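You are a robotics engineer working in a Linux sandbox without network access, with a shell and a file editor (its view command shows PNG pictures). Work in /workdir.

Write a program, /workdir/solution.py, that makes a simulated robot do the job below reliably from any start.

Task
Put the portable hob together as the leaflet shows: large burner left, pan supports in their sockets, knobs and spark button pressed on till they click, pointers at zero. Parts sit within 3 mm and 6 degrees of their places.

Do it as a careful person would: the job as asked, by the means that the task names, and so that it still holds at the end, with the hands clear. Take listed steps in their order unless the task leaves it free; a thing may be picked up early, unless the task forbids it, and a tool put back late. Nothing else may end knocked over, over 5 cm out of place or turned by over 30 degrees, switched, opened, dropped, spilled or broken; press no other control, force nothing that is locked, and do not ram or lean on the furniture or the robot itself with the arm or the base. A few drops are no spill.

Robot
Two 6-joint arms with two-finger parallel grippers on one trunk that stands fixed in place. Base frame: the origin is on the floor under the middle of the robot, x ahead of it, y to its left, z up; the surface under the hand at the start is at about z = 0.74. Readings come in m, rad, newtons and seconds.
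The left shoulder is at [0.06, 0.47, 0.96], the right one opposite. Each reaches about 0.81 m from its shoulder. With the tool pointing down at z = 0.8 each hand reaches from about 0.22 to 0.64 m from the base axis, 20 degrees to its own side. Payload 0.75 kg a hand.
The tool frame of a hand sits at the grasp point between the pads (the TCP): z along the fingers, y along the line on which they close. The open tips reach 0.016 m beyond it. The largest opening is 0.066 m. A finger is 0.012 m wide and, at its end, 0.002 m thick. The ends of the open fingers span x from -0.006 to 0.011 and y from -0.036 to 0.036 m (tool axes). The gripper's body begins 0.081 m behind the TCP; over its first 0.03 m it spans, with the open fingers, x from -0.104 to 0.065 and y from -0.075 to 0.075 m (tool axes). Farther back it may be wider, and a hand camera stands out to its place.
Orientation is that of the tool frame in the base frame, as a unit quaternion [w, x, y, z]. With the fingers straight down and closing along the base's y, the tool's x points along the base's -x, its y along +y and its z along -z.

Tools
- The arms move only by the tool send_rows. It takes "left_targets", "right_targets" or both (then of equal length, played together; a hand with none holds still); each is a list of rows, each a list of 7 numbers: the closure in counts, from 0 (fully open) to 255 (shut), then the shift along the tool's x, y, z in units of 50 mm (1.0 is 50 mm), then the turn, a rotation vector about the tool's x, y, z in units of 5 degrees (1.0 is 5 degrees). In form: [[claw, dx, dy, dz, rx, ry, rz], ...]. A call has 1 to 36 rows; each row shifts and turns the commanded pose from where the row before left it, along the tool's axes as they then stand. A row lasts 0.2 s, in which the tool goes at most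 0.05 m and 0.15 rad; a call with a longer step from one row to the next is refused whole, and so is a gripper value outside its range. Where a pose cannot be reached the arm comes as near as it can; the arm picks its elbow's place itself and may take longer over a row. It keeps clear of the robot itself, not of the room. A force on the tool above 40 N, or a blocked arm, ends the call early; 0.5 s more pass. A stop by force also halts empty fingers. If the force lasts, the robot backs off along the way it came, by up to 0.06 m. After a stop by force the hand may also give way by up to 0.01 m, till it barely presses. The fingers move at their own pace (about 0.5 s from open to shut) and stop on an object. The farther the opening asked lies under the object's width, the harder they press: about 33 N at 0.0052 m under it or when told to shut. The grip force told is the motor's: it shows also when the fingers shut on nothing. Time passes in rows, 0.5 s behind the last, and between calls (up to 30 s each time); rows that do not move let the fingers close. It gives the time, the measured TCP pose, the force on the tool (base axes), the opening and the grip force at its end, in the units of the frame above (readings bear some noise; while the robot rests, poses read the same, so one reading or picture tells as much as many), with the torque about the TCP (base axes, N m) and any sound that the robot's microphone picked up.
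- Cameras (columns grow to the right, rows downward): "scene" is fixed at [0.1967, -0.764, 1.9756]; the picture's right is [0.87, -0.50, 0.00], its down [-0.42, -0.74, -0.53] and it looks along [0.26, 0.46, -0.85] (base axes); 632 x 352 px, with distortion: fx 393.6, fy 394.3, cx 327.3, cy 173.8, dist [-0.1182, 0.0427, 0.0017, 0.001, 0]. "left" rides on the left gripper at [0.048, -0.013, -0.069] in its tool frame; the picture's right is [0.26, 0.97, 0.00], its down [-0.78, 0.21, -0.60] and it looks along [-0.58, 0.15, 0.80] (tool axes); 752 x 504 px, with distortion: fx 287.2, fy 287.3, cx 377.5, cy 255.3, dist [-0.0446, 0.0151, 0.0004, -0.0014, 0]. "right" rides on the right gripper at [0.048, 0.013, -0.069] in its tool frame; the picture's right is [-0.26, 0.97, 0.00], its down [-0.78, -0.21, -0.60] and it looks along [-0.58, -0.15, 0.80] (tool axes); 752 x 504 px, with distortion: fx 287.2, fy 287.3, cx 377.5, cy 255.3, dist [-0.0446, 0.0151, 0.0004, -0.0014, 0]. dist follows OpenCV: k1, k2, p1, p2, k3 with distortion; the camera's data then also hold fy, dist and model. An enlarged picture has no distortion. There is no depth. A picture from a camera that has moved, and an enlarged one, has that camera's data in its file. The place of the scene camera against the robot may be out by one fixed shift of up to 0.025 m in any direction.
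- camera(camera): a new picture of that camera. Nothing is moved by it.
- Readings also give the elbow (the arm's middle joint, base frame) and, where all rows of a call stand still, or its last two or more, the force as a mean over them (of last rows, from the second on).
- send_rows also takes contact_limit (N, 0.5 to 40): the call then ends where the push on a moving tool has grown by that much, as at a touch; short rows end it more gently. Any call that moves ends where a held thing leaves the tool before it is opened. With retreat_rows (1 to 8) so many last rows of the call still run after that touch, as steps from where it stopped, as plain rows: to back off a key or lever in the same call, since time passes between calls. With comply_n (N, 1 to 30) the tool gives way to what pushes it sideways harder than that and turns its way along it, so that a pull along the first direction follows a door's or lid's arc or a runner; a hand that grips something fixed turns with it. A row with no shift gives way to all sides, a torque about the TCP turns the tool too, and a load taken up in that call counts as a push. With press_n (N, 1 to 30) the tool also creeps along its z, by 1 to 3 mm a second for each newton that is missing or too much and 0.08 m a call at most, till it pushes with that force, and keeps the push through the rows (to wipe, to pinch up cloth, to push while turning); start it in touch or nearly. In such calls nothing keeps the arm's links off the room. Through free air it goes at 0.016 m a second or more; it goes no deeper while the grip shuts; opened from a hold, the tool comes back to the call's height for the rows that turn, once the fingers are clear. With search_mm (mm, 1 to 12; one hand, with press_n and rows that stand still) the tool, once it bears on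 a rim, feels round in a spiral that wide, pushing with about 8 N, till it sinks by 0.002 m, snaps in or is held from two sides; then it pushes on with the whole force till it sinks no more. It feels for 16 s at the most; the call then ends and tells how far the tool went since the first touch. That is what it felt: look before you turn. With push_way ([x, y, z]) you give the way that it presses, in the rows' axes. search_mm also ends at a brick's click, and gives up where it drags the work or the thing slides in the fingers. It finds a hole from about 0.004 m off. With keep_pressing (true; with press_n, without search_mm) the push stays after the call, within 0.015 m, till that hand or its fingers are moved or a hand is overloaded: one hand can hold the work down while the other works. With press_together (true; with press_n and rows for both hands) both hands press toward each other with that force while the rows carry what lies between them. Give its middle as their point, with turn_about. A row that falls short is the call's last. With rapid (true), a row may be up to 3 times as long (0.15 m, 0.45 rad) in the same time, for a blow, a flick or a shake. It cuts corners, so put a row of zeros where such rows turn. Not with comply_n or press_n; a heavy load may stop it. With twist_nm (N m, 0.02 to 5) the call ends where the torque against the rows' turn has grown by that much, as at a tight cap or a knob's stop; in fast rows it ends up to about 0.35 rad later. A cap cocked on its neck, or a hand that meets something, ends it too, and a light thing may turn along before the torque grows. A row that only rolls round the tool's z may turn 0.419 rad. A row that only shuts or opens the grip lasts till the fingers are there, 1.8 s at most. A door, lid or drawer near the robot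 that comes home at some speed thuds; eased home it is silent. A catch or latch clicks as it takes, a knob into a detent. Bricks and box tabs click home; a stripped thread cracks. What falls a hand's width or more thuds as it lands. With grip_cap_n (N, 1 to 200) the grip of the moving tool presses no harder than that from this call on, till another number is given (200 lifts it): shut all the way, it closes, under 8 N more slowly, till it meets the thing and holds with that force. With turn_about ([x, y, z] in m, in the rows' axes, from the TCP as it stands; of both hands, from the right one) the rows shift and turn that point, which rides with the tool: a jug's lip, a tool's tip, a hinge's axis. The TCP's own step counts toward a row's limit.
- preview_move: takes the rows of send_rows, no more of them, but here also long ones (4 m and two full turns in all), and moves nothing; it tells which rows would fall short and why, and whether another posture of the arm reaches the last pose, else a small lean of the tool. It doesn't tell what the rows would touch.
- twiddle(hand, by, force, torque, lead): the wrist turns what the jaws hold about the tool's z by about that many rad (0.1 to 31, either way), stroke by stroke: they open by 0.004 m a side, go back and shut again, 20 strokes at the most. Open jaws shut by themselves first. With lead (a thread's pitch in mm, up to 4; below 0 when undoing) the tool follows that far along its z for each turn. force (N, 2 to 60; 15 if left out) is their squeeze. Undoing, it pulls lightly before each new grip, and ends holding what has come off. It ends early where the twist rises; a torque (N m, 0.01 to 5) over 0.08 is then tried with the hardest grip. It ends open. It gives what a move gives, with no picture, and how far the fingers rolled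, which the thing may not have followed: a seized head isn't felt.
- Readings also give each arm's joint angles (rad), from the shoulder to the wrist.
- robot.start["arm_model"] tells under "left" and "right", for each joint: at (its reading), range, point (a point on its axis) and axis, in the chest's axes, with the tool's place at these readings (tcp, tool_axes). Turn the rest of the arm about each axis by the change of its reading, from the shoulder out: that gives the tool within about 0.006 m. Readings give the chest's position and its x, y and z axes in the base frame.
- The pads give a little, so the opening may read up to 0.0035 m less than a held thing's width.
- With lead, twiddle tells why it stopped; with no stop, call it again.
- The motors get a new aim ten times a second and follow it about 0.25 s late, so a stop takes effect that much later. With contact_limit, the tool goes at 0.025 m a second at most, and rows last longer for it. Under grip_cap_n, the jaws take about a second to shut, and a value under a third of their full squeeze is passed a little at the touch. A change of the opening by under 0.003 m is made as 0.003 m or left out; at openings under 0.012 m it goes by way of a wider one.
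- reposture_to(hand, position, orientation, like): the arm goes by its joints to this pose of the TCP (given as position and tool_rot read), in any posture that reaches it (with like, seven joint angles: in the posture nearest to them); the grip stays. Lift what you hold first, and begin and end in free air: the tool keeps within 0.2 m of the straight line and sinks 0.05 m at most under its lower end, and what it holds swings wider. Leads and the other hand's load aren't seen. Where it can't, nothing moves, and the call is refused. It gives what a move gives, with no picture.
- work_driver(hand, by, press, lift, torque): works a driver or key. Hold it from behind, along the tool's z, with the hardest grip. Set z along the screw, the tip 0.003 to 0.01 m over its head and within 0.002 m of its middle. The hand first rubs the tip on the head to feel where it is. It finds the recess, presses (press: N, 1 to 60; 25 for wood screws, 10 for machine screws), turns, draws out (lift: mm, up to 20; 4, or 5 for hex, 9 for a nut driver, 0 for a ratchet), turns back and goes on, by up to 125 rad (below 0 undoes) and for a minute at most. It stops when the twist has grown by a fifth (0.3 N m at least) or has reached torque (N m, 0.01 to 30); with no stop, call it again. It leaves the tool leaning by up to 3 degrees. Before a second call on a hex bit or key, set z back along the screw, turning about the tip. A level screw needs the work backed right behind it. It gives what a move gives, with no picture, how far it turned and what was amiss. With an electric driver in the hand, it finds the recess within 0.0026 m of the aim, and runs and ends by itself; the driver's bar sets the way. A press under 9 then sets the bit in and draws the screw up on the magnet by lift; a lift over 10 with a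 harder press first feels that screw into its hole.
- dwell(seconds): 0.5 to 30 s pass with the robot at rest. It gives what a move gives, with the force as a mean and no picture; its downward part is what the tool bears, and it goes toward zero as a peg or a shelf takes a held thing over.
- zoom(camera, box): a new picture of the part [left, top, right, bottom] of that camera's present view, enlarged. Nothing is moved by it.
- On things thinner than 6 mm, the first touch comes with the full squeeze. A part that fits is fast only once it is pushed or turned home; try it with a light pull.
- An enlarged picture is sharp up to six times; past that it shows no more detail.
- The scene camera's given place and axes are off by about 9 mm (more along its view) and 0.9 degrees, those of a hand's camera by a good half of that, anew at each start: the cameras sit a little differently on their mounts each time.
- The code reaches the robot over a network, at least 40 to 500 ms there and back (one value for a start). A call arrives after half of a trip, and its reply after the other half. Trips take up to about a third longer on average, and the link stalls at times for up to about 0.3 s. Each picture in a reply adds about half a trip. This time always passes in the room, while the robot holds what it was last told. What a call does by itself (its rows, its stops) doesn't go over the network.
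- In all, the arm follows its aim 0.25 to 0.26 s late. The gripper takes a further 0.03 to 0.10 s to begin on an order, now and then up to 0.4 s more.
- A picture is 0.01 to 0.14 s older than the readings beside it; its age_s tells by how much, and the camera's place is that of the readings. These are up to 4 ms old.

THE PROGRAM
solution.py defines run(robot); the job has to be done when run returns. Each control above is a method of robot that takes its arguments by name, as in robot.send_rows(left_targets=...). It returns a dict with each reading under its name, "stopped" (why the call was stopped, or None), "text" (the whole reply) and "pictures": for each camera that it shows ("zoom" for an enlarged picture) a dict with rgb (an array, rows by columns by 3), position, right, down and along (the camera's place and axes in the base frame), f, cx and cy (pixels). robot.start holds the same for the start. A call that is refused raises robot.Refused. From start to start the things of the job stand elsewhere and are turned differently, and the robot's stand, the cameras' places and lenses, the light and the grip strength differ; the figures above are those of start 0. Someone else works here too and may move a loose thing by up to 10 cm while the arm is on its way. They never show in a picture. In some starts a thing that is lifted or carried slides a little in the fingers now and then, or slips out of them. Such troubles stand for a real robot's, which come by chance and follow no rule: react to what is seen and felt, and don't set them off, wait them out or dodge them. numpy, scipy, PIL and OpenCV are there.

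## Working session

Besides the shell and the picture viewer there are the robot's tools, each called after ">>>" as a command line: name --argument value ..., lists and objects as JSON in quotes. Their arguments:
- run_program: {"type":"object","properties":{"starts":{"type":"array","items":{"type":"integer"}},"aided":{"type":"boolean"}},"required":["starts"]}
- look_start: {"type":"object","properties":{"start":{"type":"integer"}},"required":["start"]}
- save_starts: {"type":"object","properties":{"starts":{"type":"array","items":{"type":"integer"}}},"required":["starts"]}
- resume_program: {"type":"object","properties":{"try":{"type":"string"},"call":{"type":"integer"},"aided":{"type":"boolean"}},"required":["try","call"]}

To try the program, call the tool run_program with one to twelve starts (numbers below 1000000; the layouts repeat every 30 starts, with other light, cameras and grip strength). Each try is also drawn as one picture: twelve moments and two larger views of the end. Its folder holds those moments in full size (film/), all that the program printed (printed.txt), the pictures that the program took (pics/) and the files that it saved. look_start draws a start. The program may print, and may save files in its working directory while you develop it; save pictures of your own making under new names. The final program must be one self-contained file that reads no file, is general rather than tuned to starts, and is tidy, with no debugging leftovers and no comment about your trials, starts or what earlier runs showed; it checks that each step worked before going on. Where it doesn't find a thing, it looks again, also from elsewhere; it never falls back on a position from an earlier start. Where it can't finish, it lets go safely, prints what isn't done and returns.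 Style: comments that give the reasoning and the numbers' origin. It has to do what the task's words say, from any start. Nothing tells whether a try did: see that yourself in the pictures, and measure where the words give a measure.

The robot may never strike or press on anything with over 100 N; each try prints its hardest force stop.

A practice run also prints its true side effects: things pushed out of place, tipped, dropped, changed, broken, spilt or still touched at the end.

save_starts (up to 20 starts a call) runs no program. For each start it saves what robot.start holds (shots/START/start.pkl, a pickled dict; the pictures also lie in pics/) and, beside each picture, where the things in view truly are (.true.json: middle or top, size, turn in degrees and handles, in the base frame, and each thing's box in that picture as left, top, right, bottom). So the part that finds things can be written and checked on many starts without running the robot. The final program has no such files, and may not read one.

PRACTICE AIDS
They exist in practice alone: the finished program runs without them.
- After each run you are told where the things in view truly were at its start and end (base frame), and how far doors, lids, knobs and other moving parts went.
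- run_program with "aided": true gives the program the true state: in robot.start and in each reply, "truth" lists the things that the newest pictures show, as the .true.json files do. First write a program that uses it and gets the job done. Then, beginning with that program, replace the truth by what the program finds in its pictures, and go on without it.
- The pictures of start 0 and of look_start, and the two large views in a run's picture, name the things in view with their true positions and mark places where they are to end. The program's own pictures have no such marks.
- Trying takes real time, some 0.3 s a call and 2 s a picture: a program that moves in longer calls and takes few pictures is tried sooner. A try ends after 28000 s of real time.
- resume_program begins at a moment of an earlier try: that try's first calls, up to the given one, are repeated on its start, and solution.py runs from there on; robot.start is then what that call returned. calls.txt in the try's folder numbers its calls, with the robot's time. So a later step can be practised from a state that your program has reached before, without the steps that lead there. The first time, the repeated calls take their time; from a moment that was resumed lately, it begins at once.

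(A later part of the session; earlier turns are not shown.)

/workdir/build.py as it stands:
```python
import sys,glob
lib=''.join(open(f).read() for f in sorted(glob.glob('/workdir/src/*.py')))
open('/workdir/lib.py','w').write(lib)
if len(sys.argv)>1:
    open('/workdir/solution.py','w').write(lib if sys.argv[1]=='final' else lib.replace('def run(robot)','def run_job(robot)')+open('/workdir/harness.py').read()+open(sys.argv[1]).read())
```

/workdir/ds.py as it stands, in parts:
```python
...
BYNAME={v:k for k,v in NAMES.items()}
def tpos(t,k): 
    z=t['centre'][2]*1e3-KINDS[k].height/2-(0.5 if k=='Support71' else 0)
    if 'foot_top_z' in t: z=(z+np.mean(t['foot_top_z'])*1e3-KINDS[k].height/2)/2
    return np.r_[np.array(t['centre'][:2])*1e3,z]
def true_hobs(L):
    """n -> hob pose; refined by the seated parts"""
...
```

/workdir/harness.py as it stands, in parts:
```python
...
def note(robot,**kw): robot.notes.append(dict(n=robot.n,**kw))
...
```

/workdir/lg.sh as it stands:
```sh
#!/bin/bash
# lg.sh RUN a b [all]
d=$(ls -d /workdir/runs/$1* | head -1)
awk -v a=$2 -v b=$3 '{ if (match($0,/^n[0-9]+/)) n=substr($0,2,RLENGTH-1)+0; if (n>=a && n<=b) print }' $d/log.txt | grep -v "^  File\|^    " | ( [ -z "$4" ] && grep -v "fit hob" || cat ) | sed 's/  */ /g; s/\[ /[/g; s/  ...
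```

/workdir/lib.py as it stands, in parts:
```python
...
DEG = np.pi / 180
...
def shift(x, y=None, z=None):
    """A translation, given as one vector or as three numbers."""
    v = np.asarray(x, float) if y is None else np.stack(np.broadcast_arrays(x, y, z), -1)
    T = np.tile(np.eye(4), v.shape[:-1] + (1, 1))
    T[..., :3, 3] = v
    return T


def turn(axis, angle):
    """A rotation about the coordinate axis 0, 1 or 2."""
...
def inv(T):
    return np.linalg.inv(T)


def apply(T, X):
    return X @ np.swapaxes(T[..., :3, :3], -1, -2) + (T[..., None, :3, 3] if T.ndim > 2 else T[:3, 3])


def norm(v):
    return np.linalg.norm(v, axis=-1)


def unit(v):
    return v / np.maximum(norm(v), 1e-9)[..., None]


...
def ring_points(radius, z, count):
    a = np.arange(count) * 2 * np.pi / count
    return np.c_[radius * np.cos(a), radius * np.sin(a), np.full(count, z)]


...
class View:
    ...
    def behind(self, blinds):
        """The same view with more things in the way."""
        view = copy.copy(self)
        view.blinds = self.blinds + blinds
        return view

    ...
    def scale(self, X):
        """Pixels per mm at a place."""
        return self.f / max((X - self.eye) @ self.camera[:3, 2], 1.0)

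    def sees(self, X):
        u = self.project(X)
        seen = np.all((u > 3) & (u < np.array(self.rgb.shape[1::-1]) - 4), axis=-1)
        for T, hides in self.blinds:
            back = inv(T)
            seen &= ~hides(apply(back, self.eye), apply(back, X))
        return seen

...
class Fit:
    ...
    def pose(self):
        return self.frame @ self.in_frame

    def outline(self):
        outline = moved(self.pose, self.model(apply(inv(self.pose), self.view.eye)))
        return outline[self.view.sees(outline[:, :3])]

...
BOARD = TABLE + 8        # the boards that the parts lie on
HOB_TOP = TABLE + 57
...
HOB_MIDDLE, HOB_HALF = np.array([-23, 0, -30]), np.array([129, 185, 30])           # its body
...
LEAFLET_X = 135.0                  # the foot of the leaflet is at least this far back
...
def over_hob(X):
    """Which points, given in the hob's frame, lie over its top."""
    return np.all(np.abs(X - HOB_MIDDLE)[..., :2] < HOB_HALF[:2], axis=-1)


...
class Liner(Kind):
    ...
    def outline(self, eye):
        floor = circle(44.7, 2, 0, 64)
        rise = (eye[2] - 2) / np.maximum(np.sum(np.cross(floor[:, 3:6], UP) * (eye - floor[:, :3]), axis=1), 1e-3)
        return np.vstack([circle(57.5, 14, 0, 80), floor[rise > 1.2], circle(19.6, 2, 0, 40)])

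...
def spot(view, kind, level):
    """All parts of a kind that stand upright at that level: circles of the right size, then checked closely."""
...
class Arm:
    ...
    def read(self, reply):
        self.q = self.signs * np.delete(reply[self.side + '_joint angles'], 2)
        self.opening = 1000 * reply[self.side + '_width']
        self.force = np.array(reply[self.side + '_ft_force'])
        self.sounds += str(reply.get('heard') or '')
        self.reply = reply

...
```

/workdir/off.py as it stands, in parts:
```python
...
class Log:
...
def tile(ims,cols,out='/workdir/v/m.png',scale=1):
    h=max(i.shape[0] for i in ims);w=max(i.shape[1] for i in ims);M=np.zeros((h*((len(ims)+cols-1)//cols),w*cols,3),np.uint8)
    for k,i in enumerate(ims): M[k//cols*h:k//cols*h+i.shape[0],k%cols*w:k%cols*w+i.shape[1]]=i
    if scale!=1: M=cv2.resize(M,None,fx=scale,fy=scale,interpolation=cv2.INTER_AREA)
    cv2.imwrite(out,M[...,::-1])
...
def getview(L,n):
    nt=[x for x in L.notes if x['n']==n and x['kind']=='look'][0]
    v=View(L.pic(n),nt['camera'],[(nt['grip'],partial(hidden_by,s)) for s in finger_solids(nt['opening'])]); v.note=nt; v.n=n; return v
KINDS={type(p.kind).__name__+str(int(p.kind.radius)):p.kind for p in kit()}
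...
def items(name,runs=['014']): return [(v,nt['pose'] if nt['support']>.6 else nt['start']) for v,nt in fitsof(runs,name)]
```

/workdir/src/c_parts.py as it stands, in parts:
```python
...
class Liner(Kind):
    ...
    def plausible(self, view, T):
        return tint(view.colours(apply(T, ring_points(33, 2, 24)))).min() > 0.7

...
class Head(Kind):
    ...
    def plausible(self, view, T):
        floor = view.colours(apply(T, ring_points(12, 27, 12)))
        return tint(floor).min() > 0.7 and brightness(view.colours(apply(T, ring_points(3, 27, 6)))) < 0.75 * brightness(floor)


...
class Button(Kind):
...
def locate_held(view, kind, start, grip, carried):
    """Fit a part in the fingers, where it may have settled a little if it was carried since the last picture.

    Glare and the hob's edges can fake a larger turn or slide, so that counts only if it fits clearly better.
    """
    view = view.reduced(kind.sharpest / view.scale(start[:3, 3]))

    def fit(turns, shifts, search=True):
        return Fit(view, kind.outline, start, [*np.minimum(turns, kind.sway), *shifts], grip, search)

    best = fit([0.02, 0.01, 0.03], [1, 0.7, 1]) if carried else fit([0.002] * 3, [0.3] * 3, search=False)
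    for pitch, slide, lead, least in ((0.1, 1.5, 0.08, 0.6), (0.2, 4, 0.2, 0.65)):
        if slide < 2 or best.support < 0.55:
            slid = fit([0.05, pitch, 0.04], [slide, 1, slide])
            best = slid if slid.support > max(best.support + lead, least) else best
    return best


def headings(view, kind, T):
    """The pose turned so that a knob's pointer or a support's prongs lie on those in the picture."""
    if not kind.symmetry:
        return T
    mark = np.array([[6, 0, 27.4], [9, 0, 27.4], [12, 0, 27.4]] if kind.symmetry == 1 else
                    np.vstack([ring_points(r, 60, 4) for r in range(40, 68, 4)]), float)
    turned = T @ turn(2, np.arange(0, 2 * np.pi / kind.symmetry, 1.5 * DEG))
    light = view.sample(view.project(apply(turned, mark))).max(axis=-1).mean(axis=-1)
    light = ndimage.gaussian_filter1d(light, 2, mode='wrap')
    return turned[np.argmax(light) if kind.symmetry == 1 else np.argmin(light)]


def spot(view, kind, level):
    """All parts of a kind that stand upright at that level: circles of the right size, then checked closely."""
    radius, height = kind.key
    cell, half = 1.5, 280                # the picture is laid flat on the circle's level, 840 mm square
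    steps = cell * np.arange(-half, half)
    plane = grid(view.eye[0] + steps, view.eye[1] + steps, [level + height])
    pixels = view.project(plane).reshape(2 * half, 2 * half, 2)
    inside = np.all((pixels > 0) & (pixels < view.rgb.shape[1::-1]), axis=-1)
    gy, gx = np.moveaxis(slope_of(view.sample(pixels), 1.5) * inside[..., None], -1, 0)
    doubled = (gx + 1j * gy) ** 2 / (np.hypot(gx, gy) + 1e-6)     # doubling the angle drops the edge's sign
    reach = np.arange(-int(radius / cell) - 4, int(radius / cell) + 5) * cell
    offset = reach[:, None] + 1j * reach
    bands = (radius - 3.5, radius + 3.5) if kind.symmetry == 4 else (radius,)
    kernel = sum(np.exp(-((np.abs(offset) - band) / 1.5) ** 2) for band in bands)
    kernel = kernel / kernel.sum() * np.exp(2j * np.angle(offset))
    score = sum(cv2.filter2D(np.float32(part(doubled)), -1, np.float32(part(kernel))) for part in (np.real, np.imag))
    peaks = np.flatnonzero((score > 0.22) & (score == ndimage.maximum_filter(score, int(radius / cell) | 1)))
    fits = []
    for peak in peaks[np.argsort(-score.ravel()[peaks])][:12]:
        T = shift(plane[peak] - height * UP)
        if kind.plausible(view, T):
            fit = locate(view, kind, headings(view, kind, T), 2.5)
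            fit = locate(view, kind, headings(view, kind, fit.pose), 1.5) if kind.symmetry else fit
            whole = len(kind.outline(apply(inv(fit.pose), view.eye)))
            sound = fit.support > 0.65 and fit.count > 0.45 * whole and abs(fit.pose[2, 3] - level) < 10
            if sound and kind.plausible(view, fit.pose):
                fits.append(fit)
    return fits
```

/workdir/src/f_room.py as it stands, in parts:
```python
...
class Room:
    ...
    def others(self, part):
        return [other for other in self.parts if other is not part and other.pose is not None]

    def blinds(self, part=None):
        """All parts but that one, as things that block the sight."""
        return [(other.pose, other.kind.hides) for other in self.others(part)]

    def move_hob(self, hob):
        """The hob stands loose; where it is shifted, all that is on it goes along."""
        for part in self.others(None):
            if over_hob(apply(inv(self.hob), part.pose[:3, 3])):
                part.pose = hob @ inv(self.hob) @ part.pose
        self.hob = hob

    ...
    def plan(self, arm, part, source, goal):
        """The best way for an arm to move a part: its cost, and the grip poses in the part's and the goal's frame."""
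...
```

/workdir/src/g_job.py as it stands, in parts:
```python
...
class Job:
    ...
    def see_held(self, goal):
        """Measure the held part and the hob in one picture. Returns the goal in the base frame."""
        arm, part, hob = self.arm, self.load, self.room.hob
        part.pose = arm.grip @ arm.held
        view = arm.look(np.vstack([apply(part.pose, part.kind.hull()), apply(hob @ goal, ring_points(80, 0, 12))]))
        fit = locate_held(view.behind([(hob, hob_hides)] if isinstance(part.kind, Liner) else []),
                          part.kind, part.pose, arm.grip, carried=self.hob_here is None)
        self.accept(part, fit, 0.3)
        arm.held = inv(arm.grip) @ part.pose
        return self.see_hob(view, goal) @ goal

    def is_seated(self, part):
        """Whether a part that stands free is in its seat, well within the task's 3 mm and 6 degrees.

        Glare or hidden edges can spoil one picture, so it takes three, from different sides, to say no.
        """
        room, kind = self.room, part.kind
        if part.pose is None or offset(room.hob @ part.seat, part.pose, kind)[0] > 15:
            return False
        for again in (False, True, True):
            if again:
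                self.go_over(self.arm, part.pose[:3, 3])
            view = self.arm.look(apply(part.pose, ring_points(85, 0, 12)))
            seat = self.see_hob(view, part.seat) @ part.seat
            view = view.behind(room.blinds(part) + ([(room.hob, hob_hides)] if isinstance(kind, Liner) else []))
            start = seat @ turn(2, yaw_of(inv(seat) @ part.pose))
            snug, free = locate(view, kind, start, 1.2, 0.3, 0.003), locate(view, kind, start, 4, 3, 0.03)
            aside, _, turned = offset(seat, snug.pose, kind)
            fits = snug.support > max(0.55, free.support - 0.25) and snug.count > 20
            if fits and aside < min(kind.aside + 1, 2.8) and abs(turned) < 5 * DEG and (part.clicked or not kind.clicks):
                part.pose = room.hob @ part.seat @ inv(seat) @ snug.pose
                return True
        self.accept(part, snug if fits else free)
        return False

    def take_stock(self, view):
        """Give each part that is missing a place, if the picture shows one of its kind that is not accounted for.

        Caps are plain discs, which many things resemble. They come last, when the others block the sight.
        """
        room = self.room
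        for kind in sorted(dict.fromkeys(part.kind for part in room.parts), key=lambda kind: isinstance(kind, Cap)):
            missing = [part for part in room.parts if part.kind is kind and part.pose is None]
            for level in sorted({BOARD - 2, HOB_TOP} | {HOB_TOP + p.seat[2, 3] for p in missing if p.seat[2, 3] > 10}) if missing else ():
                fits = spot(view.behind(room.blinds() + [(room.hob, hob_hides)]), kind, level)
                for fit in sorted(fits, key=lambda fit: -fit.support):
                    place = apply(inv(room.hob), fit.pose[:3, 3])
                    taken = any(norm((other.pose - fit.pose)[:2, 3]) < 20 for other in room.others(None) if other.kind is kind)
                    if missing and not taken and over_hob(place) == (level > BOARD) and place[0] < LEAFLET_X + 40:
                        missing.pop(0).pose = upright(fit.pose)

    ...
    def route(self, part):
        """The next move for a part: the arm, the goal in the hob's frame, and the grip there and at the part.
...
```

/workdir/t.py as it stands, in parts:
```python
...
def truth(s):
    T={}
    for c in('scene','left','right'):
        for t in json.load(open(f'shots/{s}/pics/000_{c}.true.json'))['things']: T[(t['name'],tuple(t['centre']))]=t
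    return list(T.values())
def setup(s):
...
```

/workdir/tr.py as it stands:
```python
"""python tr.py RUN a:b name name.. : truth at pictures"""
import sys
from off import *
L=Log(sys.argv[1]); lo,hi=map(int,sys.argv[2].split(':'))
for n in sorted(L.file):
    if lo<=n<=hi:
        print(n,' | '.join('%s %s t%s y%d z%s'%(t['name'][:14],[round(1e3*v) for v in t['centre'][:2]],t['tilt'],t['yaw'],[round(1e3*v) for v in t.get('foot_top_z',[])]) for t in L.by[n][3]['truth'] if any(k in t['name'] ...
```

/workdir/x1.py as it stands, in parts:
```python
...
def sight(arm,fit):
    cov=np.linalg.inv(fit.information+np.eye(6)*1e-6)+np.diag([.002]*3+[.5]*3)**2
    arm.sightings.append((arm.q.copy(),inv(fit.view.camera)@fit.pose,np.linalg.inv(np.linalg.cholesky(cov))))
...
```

View /workdir/v/m.png

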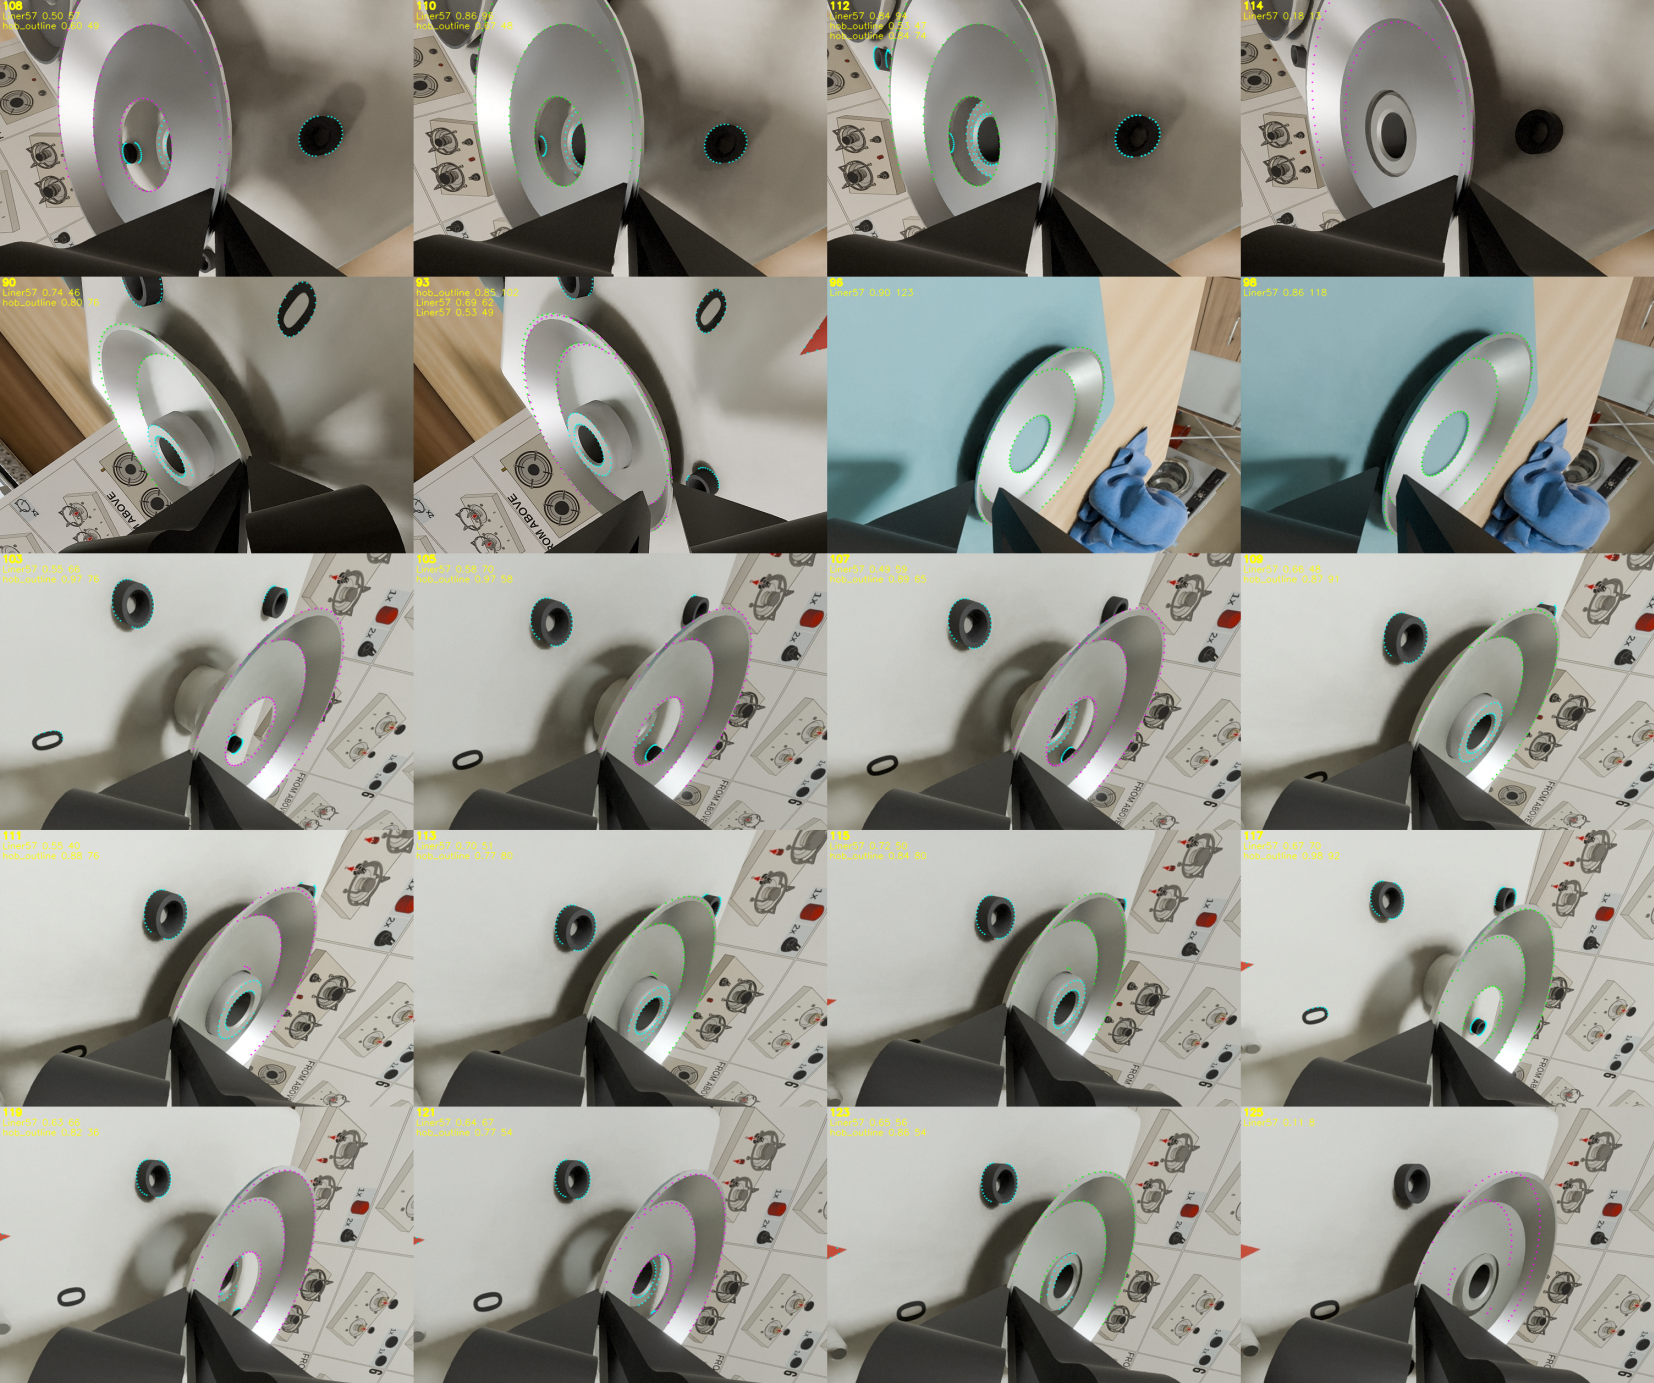

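```bash
cd /workdir && cat > ev4.py <<'EOF'
"""spot() on all search views vs truth"""
from ds import *
import sys,pickle,re
from multiprocessing import Pool
cv2.setNumThreads(1)
def views(runs):
    for r in runs:
        for d in sorted(glob.glob('/workdir/runs/'+r+'*')):
            for l in open(d+'/log.txt'):
                if ' stock ' in l: yield d,int(l.split()[0][1:])
LOGS={}
def run(a):
    d,n=a
    if d not in LOGS: L=Log(d); LOGS.clear(); LOGS[d]=L,true_hobs(L)
    L,TH=LOGS[d]; v=getview(L,n); hob=v.note['hob']; th=TH[min(TH,key=lambda m:abs(m-n))]; F=hob@inv(th)
    things=[(BYNAME[t['name']],F@shift(tpos(t,BYNAME[t['name']]))@turn(2,(t['yaw']+90)*DEG),t) for t in L.by[n][3]['truth'] if t['name'] in BYNAME]
    out=[]; got=set()
    for name,k in KINDS.items():
        vb=v.behind([(hob,hob_hides)]+[(T,KINDS[kk].hides) for kk,T,t in things if kk!=name and name[:3]=='Cap' and kk[:3]!='Cap' and norm(T[:2,3]-hob[:2,3])>0])
        for level in (BOARD-2,HOB_TOP):
            for f in spot(vb,k,level):
                place=apply(inv(hob),f.pose[:3,3])
                if over_hob(place)!=(level==HOB_TOP) or place[0]>LEAFLET_X+40: continue
                m=[i for i,(kk,T,t) in enumerate(things) if kk==name and norm(T[:2,3]-f.pose[:2,3])<25]; got|=set(m)
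                whole=len(k.outline(apply(inv(f.pose),v.eye)))
                out.append(dict(d=d,n=n,kind=name,ok=bool(m),support=f.support,share=f.count/whole,dz=f.pose[2,3]-level,scale=v.scale(f.pose[:3,3]),pose=f.pose,place=place,steep=unit(v.eye-f.pose[:3,3])[2],err=(f.pose-things[m[0]][1])[:3,3] if m else None))
    for i,(kk,T,t) in enumerate(things):
        k=KINDS[kk]; X=apply(T,ring_points(k.radius+4,k.height,16))
        if i not in got and T[2,3]<HOB_TOP+5 and not over_hob(apply(inv(hob),T[:3,3])) and v.behind([(hob,hob_hides)]).sees(X).mean()>.9: out.append(dict(d=d,n=n,kind=kk,ok=None,pose=T,scale=v.scale(T[:3,3]),steep=unit(v.eye-T[:3,3])[2]))
    return out
if __name__=='__main__':
    V=list(views(sys.argv[1:])); print(len(V)); R=[r for q in Pool(2).map(run,V,chunksize=4) for r in q]; pickle.dump(R,open('/tmp/ev4.pkl','wb'))
    for kind in KINDS:
        tp=[r for r in R if r['kind']==kind and r['ok']]; P=lambda key:np.percentile([r[key] for r in tp],[0,5,25,50,100])
        print(kind,'TP',len(tp),'missed',sum(r['kind']==kind and r['ok'] is None for r in R),'sup',P('support'),'share',P('share'),'dz',P('dz').round(),'steep',P('steep'))
        for r in R:
            if r['kind']==kind and r['ok'] is False: print('    FP',r['d'][-11:],r['n'],'sup %.2f share %.2f dz %.1f scale %.2f steep %.2f'%tuple(r[k] for k in('support','share','dz','scale','steep')),r['place'].round())
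EOF
python build.py; time python ev4.py 016 017
```

```text
121
Liner57 TP 81 missed 4 sup [0.66 0.7  0.78 0.86 1.  ] share [0.49 0.56 0.68 0.79 1.  ] dz [-8. -3.  1.  4.  7.] steep [0.56 0.74 0.89 0.94 1.  ]
Head22 TP 39 missed 2 sup [0.65 0.67 0.84 0.97 1.  ] share [0.46 0.48 0.74 0.84 1.  ] dz [-2. -1.  0.  1.  5.] steep [0.72 0.76 0.81 0.85 0.99]
    FP /016_start3 37 sup 0.70 share 0.70 dz 6.6 scale 0.86 steep 0.91 [  5. 298. -44.]
    FP /016_start4 38 sup 0.67 share 0.67 dz 9.4 scale 0.79 steep 0.88 [ 31. 284. -42.]
    FP /016_start5 38 sup 0.69 share 0.69 dz 4.2 scale 0.77 steep 0.86 [ -3. 277. -47.]
    FP /017_start5 38 sup 0.68 share 0.68 dz 6.3 scale 0.77 steep 0.86 [ -4. 278. -45.]
Head29 TP 44 missed 0 sup [0.76 0.81 0.88 0.92 1.  ] share [0.65 0.76 0.86 0.91 1.  ] dz [-1. -0.  1.  2.  4.] steep [0.78 0.82 0.87 0.91 0.99]
Ring29 TP 24 missed 1 sup [0.73 0.77 0.87 0.89 0.93] share [0.73 0.76 0.87 0.89 0.93] dz [-1. -1.  1.  1.  3.] steep [0.79 0.83 0.86 0.89 1.  ]
Ring22 TP 25 missed 0 sup [0.7  0.8  0.86 0.9  0.99] share [0.69 0.71 0.85 0.88 0.97] dz [1. 1. 2. 4. 7.] steep [0.78 0.85 0.9  0.94 1.  ]
    FP /016_start7 225 sup 0.69 share 0.60 dz 9.4 scale 0.96 steep 0.93 [ 8. 94.  9.]
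Cap29 TP 29 missed 1 sup [0.68 0.68 0.79 0.85 1.  ] share [0.46 0.49 0.57 0.82 1.  ] dz [-6. -5. -1.  1.  4.] steep [0.78 0.8  0.92 0.97 1.  ]
    FP /017_start9 72 sup 1.00 share 0.53 dz -0.9 scale 0.74 steep 0.83 [-20. 262. -52.]
Cap22 TP 27 missed 5 sup [0.66 0.75 0.82 0.88 0.99] share [0.47 0.57 0.81 0.88 0.99] dz [-10. -10.   1.   2.   5.] steep [0.75 0.75 0.77 0.81 0.98]
    FP 017_start10 40 sup 0.79 share 0.48 dz 1.5 scale 0.70 steep 0.60 [ -3. 100.   1.]
Support71 TP 73 missed 0 sup [0.77 0.79 0.81 0.84 0.95] share [0.47 0.49 0.64 0.74 0.91] dz [-1. -1.  1.  2.  4.] steep [0.66 0.68 0.84 0.88 1.  ]
Knob18 TP 102 missed 10 sup [0.87 0.92 0.98 1.   1.  ] share [0.47 0.87 0.96 1.   1.  ] dz [-7. -5. -3. -1.  3.] steep [0.74 0.75 0.83 0.89 1.  ]
    FP /017_start5 36 sup 0.72 share 0.72 dz 2.6 scale 0.60 steep 0.63 [-278.  608.  -48.]
Button9 TP 67 missed 11 sup [0.67 0.69 0.76 0.83 0.96] share [0.47 0.67 0.76 0.83 0.96] dz [-6. -5. -5. -3.  5.] steep [0.7  0.7  0.72 0.88 1.  ]
real	8m45.989s
user	16m44.676s
sys	0m20.958s
```

```bash
cd /workdir && ./lg.sh 017_start8 250 270 | cut -c1-150; python tr.py 017_start8 250:266 "large burner cap"; grep "stock" runs/017_start5/log.txt | cut -c1-250; grep -B3 "left the tool" runs/01[3-6]*/log.txt | cut -c1-200 | grep -v "fit "
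```

```text
n250 t618 fit Cap29 sup 0.99 n 86 d [-0.1 0.1 -0.] [3. 7.8 3.3]
n251 t620 mv r 1 by [5.8 7.9 -13.6] err [-0.7 -1.6 -1.1] dq [-3 3 1 0 1 1] F [-6 -1 2] w 65.6
n252 t620 fit Cap29 sup 0.98 n 94 d [-0.2 -0. 0.] [-0.6 -0.2 -0.1]
n253 t623 mv r 1 by [0.2 1.4 -14.5] err [1.7 -0.4 0.3] dq [-1 -3 1 -1 -8 -4] F [1 1 2] w 65.6
n254 t625 opening (0,) 56.2 27.4
n255 t627 mv r 1 by [0. 0. 17.] err [-4.3 -0.7 -4.8] dq [0 7 11 0 -4 -2] F [9 1 -4] w 56.2
 call 256 send_rows stopped in row 7 (right hand): the held thing left the tool; the commanded pose is now the measured one ['heard: thud']
large burner cap: stopped in row 7 (right hand): the held thing left the tool; the commanded pose is now the measured one
n258 t634 opening (66.0,) 65.6 0.1
n259 t636 mv r 1 by [0. 0. 29.5] err [-0.4 -0.1 -3.5] dq [-1 11 -2 2 4 0] F [8 1 -1] w 65.6
n260 t639 mv r 1 by [-16.7 25.7 47.8] err [-0.1 -0.6 -1.2] dq [-3 4 -2 3 3 -1] F [6 2 1] w 65.6
n261 t639 stock [('large burner cap', [461.0, -369.0, 748.0], 0)]
n261 t639 SEATED? large burner cap False [370.8 -87.9 0.]
n261 t639 ROUTE large burner cap right az 115 lean 31 top -> az 49 lean 31 top [0. 90. 38.5]
n262 t647 mv r 1 by [15.9 -23.6 -192.6] err [-2.6 0.2 -1.6] dq [1 0 8 0 -2 0] F [2 -1 2] w 65.6
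n263 t647 fit Cap29 sup 0.99 n 95 d [-0.1 -0.1 -0.] [0.2 0.6 -0.2]
n264 t650 mv r 1 by [2.8 0.4 -16.6] err [1. -0.2 -1.] dq [-1 3 -3 1 -2 -3] F [-3 0 2] w 65.6
n265 t650 fit Cap29 sup 0.97 n 93 d [-0. -0.1 0.] [0.1 0.2 -0.3]
n266 t653 mv r 1 by [-0.9 0.4 -14.8] err [1.2 -0.5 0.6] dq [-1 -2 0 0 -3 -3] F [-1 -1 2] w 65.6
n267 t655 opening (0,) 56.2 27.1
n268 t657 mv r 1 by [0. -0. 17.] err [-2.8 -0.5 -2.3] dq [-2 3 6 2 0 -4] F [6 0 -4] w 56.2
n269 t662 mv r 3 by [140.8 342.3 104.8] err [-2.1 0.3 -10.] dq [2 9 12 2 -9 -1] F [14 11 -2] w 55.9
n270 t662 held Cap29 sup 0.89 n 71 d [-0.1 -0.2 -0.1] [-1. -0. 1.6]
n270 t662 held vs seat [-0.7 -0.3 0.2 -3.2 -2.7 18.9]
250 large burner c [457, -363] t0 y-87 z[748, 761]
252 large burner c [457, -363] t0 y-87 z[748, 761]
261 large burner c [457, -360] t0 y-96 z[748, 761]
263 large burner c [457, -360] t0 y-96 z[748, 761]
265 large burner c [457, -360] t0 y-96 z[748, 761]
n36 t91 stock [('right drip liner', [486.0, 295.0, 751.0], 0), ('small burner head', [672.0, 151.0, 747.0], 0), ('large burner head', [587.0, 160.0, 747.0], 0), ('right knob', [417.0, 173.0, 745.0], -45), ('left knob', [316.0, 495.0, 749.0], 110)]
n38 t110 stock [('left drip liner', [646.0, 280.0, 744.0], 0), ('small burner cap', [512.0, 163.0, 747.0], 0), ('spark button', [468.0, 206.0, 741.0], 0)]
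n40 t123 stock []
n43 t138 stock [('large flame ring', [571.0, -364.0, 747.0], 0), ('small flame ring', [406.0, -362.0, 752.0], 0), ('large burner cap', [481.0, -369.0, 742.0], 0), ('left pan support', [613.0, -489.0, 749.0], 44), ('right pan support', [443.0, -485.0,
n234 t510 stock []
n236 t515 stock []
n238 t518 stock []
n240 t523 stock []
n242 t527 stock []
n244 t531 stock []
n246 t536 stock []
n249 t548 stock [('small burner cap', [651.0, -374.0, 746.0], 0)]
n392 t823 stock [('left knob', [513.0, 164.0, 748.0], 24)]
runs/015_start1/log.txt-n83 t236   mv r 1 by [ -0.3  -0.3 -15.9] err [0.9 0.5 0.6] dq [ 0  1 -4  1  2 -4] F [2 0 2] w 66.0
runs/015_start1/log.txt-n84 t238  opening (0,) 57.2 32.8
runs/015_start1/log.txt:  call 85 send_rows stopped in row 5 (right hand): the held thing left the tool; the commanded pose is now the measured one []
--
runs/016_start1/log.txt-n204 t453   mv r 1 by [  1.1  -0.5 -16.4] err [0.9 0.4 0.7] dq [ 0 -1 -3  1  2  3] F [1 0 2] w 58.0
runs/016_start1/log.txt-n205 t454  opening (0,) 42.4 32.9
runs/016_start1/log.txt-n206 t456   mv r 1 by [ 0.  0. 17.] err [-1.9 -1.  -3. ] dq [0 7 2 0 0 0] F [ 5  3 -4] w 42.4
runs/016_start1/log.txt:  call 207 send_rows stopped in row 5 (right hand): the held thing left the tool; the commanded pose is now the measured one []
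runs/016_start1/log.txt:small flame ring: stopped in row 5 (right hand): the held thing left the tool; the commanded pose is now the measured one
--
runs/016_start1/log.txt-n235 t510   mv r 1 by [ -0.    1.  -15.7] err [ 1.7 -1.4  0.6] dq [-2 -3  2  0 -9 -5] F [0 0 2] w 66.0
runs/016_start1/log.txt-n236 t512  opening (0,) 56.2 33.1
runs/016_start1/log.txt-n237 t514   mv r 1 by [ 0.  0. 17.] err [-3.3 -0.1 -3.1] dq [0 4 6 0 0 2] F [ 6  0 -5] w 56.2
runs/016_start1/log.txt:  call 238 send_rows stopped in row 5 (right hand): the held thing left the tool; the commanded pose is now the measured one []
runs/016_start1/log.txt:large burner cap: stopped in row 5 (right hand): the held thing left the tool; the commanded pose is now the measured one
--
runs/016_start2/log.txt-n55 t184   mv l 1 by [ -3.9 -12.4 -14.6] err [-1.1  2.   0.7] dq [ 3 -6  6  5 -2 -8] F [2 0 2] w 10.4
runs/016_start2/log.txt-n56 t185  opening (0,) 2.3 33.2
runs/016_start2/log.txt-n57 t188   mv l 1 by [ 0.  0. 28.] err [-1.1 -0.8 -1.3] dq [-2  4 -1  1  2 -5] F [ 7 -1 -4] w 2.3
runs/016_start2/log.txt:  call 58 send_rows stopped in row 5 (left hand): the held thing left the tool; the commanded pose is now the measured one []
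runs/016_start2/log.txt:right drip liner: stopped in row 5 (left hand): the held thing left the tool; the commanded pose is now the measured one
--
runs/016_start2/log.txt-n287 t633   mv r 1 by [  0.    1.5 -10.3] err [ 0.1  0.7 -0.1] dq [ 0  3 -5  3  4  2] F [-3  0  2] w 65.9
runs/016_start2/log.txt-n288 t634  opening (0,) 56.6 32.8
runs/016_start2/log.txt-n289 t636   mv r 1 by [ 0.  0. 17.] err [ 0.4  0.5 -3.9] dq [  0  14 -11   2   3   0] F [10  1 -4] w 56.6
runs/016_start2/log.txt:  call 290 send_rows stopped in row 6 (right hand): the held thing left the tool; the commanded pose is now the measured one []
runs/016_start2/log.txt:large burner cap: stopped in row 6 (right hand): the held thing left the tool; the commanded pose is now the measured one
```

```bash
cd /workdir && python - <<'EOF'
def sub(f,a,b,n=1):
    s=open(f).read(); assert s.count(a)>=1,(f,a); open(f,'w').write(s.replace(a,b) if n==0 else s.replace(a,b,n))
def block(f,a,b,new):
    s=open(f).read(); i=s.index(a); j=s.index(b,i+1) if b else len(s); open(f,'w').write(s[:i]+new+s[j:])
P='src/c_parts.py'; J='src/g_job.py'; R='src/f_room.py'
block(P,"    best = fit([0.02","def headings",'''    best = fit([0.02, 0.01, 0.03], [1, 0.7, 1]) if carried else fit([0.002] * 3, [0.3] * 3, search=False)
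    turned = fit([0.05, 0.1, 0.04], [1.5, 1, 1.5])
    best = turned if turned.support > max(best.support + 0.08, 0.6) else best
    if best.support < (0.55 if carried else 0.3):
        slid = fit([0.07, 0.2, 0.04], [4, 1, 4])
        best = slid if slid.support > max(best.support + 0.2, 0.65) else best
    return best


''')
sub(P,'''        if kind.plausible(view, T):
            fit''','''        if unit(view.eye - plane[peak])[2] > 0.68 and kind.plausible(view, T):      # flatter views deceive
            fit''')
block(R,"    def blinds","    def move_hob",'''    def blinds(self, part=None):
        """All parts but that one, as things that block the sight."""
        return [(other.pose, other.kind.hides) for other in self.others(part)]

    def before(self, view, part=None):
        """The view with all that may hide a part: the hob and the other parts."""
        return view.behind(self.blinds(part) + [(self.hob, hob_hides)])

''')
sub(J,'''        fit = locate_held(view.behind([(hob, hob_hides)] if isinstance(part.kind, Liner) else []),
                          part.kind, part.pose, arm.grip, carried=self.hob_here is None)
''','''        fit = locate_held(view.behind([(hob, hob_hides)]), part.kind, part.pose, arm.grip, self.hob_here is None)
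''')
sub(J,"view = view.behind(room.blinds(part) + ([(room.hob, hob_hides)] if isinstance(kind, Liner) else []))","view = room.before(view, part)")
sub(J,"spot(view.behind(room.blinds() + [(room.hob, hob_hides)]), kind, level)","spot(room.before(view), kind, level)")
EOF
python build.py
cat > mc.py <<'EOF'
"""planner Monte Carlo: parts moved by up to 100 mm"""
from t import *
import sys
from multiprocessing import Pool
cv2.setNumThreads(1)
def boards(s):
    return [(t['name'],np.array(t['centre'][:2])*1e3,t['yaw'],t.get('size')) for t in truth(s) if 'board' in t['name']]
def run(s):
    rng=np.random.default_rng(s); out=[]
    try: arms,room=setup(s)
    except IndexError: return out
    job=Job.__new__(Job); job.arms=arms; job.room=room; B=boards(s)
    for p in room.parts:
        home=p.pose.copy()
        for k in range(int(sys.argv[1])):
            for _ in range(200):
                d=rng.uniform(20,100)*np.exp(2j*np.pi*rng.random()); T=shift(d.real,d.imag,0)@home@turn(2,rng.uniform(-.5,.5)*bool(p.kind.symmetry)); r=p.kind.radius
                ok=all(norm((T-o.pose)[:2,3])>r+o.kind.radius+GAP for o in room.others(p)) and np.max(np.abs(apply(inv(room.hob),T[:3,3])-HOB_MIDDLE)[:2]-HOB_HALF[:2])>r+GAP
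                if ok: break
            else: continue
            p.pose=T
            try:
                a,b,arm,goal=job.route(p); c=room.plan(arm,p,p.pose,room.hob@goal)[0]
            except Setback: c=np.inf
            out.append((s,p.name,c,T[:3,3].round(),min(norm((T-o.pose)[:2,3])-r-o.kind.radius for o in room.others(p)),np.max(np.abs(apply(inv(room.hob),T[:3,3])-HOB_MIDDLE)[:2]-HOB_HALF[:2])-r))
        p.pose=room.hob@p.seat@turn(2,np.pi/4*isinstance(p.kind,Support))
    return out
GAP=3
if __name__=='__main__':
    print(boards(0))
    R=[r for q in Pool(2).map(run,range(*map(int,sys.argv[2:5]))) for r in q]
    for name in dict.fromkeys(r[1] for r in R):
        rs=[r for r in R if r[1]==name]; print(name,len(rs),'inf',sum(np.isinf(r[2]) for r in rs),'>12',sum(12<r[2]<np.inf for r in rs))
        for r in rs:
            if np.isinf(r[2]): print('      ',r[0],r[3],'gap %.0f hob %.0f'%r[4:])
EOF
time python mc.py 3 0 30 3
```

```text
[('drip liner board', array([538., 247.]), -89.0, [0.25, 0.335, 0.024]), ('pan support board', array([ 527., -440.]), -90.0, [0.25, 0.335, 0.008])]
right drip liner 30 inf 0 >12 0
left drip liner 30 inf 0 >12 0
small burner head 30 inf 5 >12 2
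       3 [758. 208. 749.] gap 116 hob 100
       9 [738. 122. 749.] gap 117 hob 23
       12 [764. 125. 749.] gap 126 hob 63
       21 [679. 161. 749.] gap 75 hob 49
       27 [753. 167. 749.] gap 124 hob 71
large burner head 30 inf 0 >12 0
large flame ring 30 inf 0 >12 0
small flame ring 30 inf 0 >12 0
large burner cap 30 inf 0 >12 0
small burner cap 30 inf 5 >12 1
       15 [ 711. -350.  748.] gap 76 hob 40
       15 [ 698. -381.  748.] gap 43 hob 72
       18 [ 733. -336.  748.] gap 96 hob 24
       21 [ 695. -385.  748.] gap 35 hob 83
       24 [ 706. -427.  748.] gap 7 hob 115
left pan support 30 inf 3 >12 0
       27 [ 423. -578.  748.] gap 70 hob 222
       27 [ 439. -538.  748.] gap 40 hob 181
       27 [ 361. -504.  748.] gap 110 hob 150
right pan support 30 inf 0 >12 0
right knob 30 inf 1 >12 0
       27 [596. 162. 748.] gap 89 hob 65
spark button 30 inf 0 >12 0
left knob 30 inf 0 >12 0
real	4m7.185s
user	7m18.528s
sys	0m14.848s
```

```bash
cd /workdir && cat > e8.py <<'EOF'
from t import *
names={}
for s in range(30):
    tr=truth(s); h=[t for t in tr if t['name']=='portable hob'][0]
    H=shift(h['centre'][0]*1e3,h['centre'][1]*1e3,HOB_TOP)@turn(2,(h['yaw']+90)*DEG)@shift(26,0,0)
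    l=[t for t in tr if 'leaflet' in t['name']]
    for t in tr: names[t['name']]=names.get(t['name'],0)+1
    print(s,H[:2,3].round(),h['yaw']+90,[(apply(inv(H),np.array(t['centre'])*1e3).round(),t['yaw']-h['yaw'],t['size'],t.get('tilt'),t.get('foot_top_z')) for t in l],[ (apply(inv(H),np.array(t['centre'])*1e3).round()[:2],t['yaw']-h['yaw']) for t in tr if 'board' in t['name']])
print(names)
EOF
python e8.py
```

```text
0 [ 587. -105.] 3.0 [] [(array([-30., 354.]), -2.0), (array([ -77., -332.]), -3.0)]
1 [ 552. -107.] -2.0 [] [(array([-17., 381.]), 2.0), (array([ -13., -334.]), 2.0)]
2 [ 584. -109.] 1.0 [] [(array([-36., 361.]), 3.0), (array([ -63., -330.]), -1.0)]
3 [ 598. -105.] 2.0 [] [(array([-31., 372.]), 1.0), (array([ -83., -332.]), -2.0)]
4 [ 568. -108.] 2.0 [] [(array([ -53., -330.]), -2.0), (array([-15., 356.]), 7.0)]
5 [ 587. -110.] 0.0 [] [(array([-30., 358.]), -6.0), (array([ -60., -332.]), -1.0)]
6 [ 584. -104.] -2.0 [] [(array([-55., 350.]), -6.0)]
7 [ 546. -105.] 2.0 [] [(array([ -48., -335.]), -4.0), (array([ 24., 375.]), -3.0)]
8 [ 592. -105.] 0.0 [(array([243., -73.,  76.]), -3.0, [0.42, 0.193, 0.265], 0, [0.74, 1.005])] [(array([ -84., -337.]), 3.0)]
9 [ 598. -111.] 1.0 [] [(array([-55., 354.]), 2.0), (array([ -77., -328.]), -1.0)]
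10 [ 573. -105.] 0.0 [] [(array([-43., 352.]), 0.0), (array([ -49., -331.]), 0.0)]
11 [ 580. -102.] 0.0 [] [(array([-32., 372.]), -8.0)]
12 [ 573. -105.] 0.0 [] []
13 [ 527. -153.] -2.0 [] [(array([ -38., -339.]), 2.0), (array([-29., 361.]), -1.0)]
14 [ 573. -105.] 0.0 [] []
15 [556. -99.] -1.0 [] [(array([ -28., -341.]), 0.0), (array([  6., 370.]), -5.0)]
16 [ 570. -103.] 0.0 [] [(array([-28., 355.]), -2.0)]
17 [ 566. -106.] -1.0 [] [(array([-28., 371.]), -3.0)]
18 [ 593. -108.] 1.0 [] [(array([ -72., -331.]), -1.0), (array([-35., 380.]), -7.0)]
19 [ 568. -110.] -1.0 [] [(array([-41., 341.]), 5.0), (array([ -35., -330.]), 1.0)]
20 [ 592. -110.] 0.0 [] [(array([-70., 338.]), -5.0), (array([ -65., -330.]), 0.0)]
21 [ 540. -103.] 3.0 [] [(array([ 13., 360.]), -14.0)]
22 [ 581. -106.] 2.0 [] [(array([-28., 344.]), -1.0), (array([ -66., -332.]), -2.0)]
23 [ 573. -105.] 0.0 [] [(array([-31., 365.]), -6.0), (array([ -46., -335.]), 0.0)]
24 [ 573. -105.] 0.0 [] [(array([-30., 372.]), 10.0), (array([ -38., -334.]), 1.0)]
25 [ 573. -105.] 0.0 [] [(array([ -61., -336.]), 2.0), (array([-24., 348.]), 2.0)]
26 [ 573. -105.] 0.0 [] [(array([-33., 373.]), 12.0), (array([ -35., -340.]), -3.0)]
27 [ 591. -106.] -2.0 [] [(array([ -52., -336.]), 2.0), (array([-70., 351.]), 10.0)]
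28 [ 563. -101.] 0.0 [] [(array([ -5., 339.]), -3.0), (array([ -37., -338.]), 2.0)]
29 [561. -99.] -1.0 [] [(array([-29., 342.]), -2.0)]
{'portable hob': 30, 'drip liner': 60, 'large burner head': 30, 'large flame ring': 30, 'large burner cap': 30, 'pan support': 60, 'small burner head': 30, 'small flame ring': 30, 'small burner cap': 30, 'hob knob': 60, 'spark button': 30, 'drip liner board': 27, 'pan support board': 22, 'portable hob leaflet': 1}
```

```bash
cd /workdir && python - <<'EOF'
from off import *
ims=[cv2.resize(cv2.imread(f'shots/{s}/pics/000_scene.png')[40:352,180:540,::-1],None,fx=1.2,fy=1.2) for s in (0,7,8,13,15,21,24,27)]
tile(ims,4)
from ds import *
for d in sorted(glob.glob('runs/01[67]*')):
    L=Log(d); TH=true_hobs(L); H=TH[min(TH)]; T={}
    for l in L.log:
        for t in l[3].get('truth') or []:
            if t['name'] not in BYNAME and 'board' not in t['name'] and t['name']!='portable hob': T[t['name']]=(apply(inv(H),np.array(t['centre'])*1e3).round(),t['yaw'],t['size'])
    print(d,T)
EOF
```

```text
Traceback (most recent call last):
  File "<stdin>", line 9, in <module>
KeyError: 'yaw'
```

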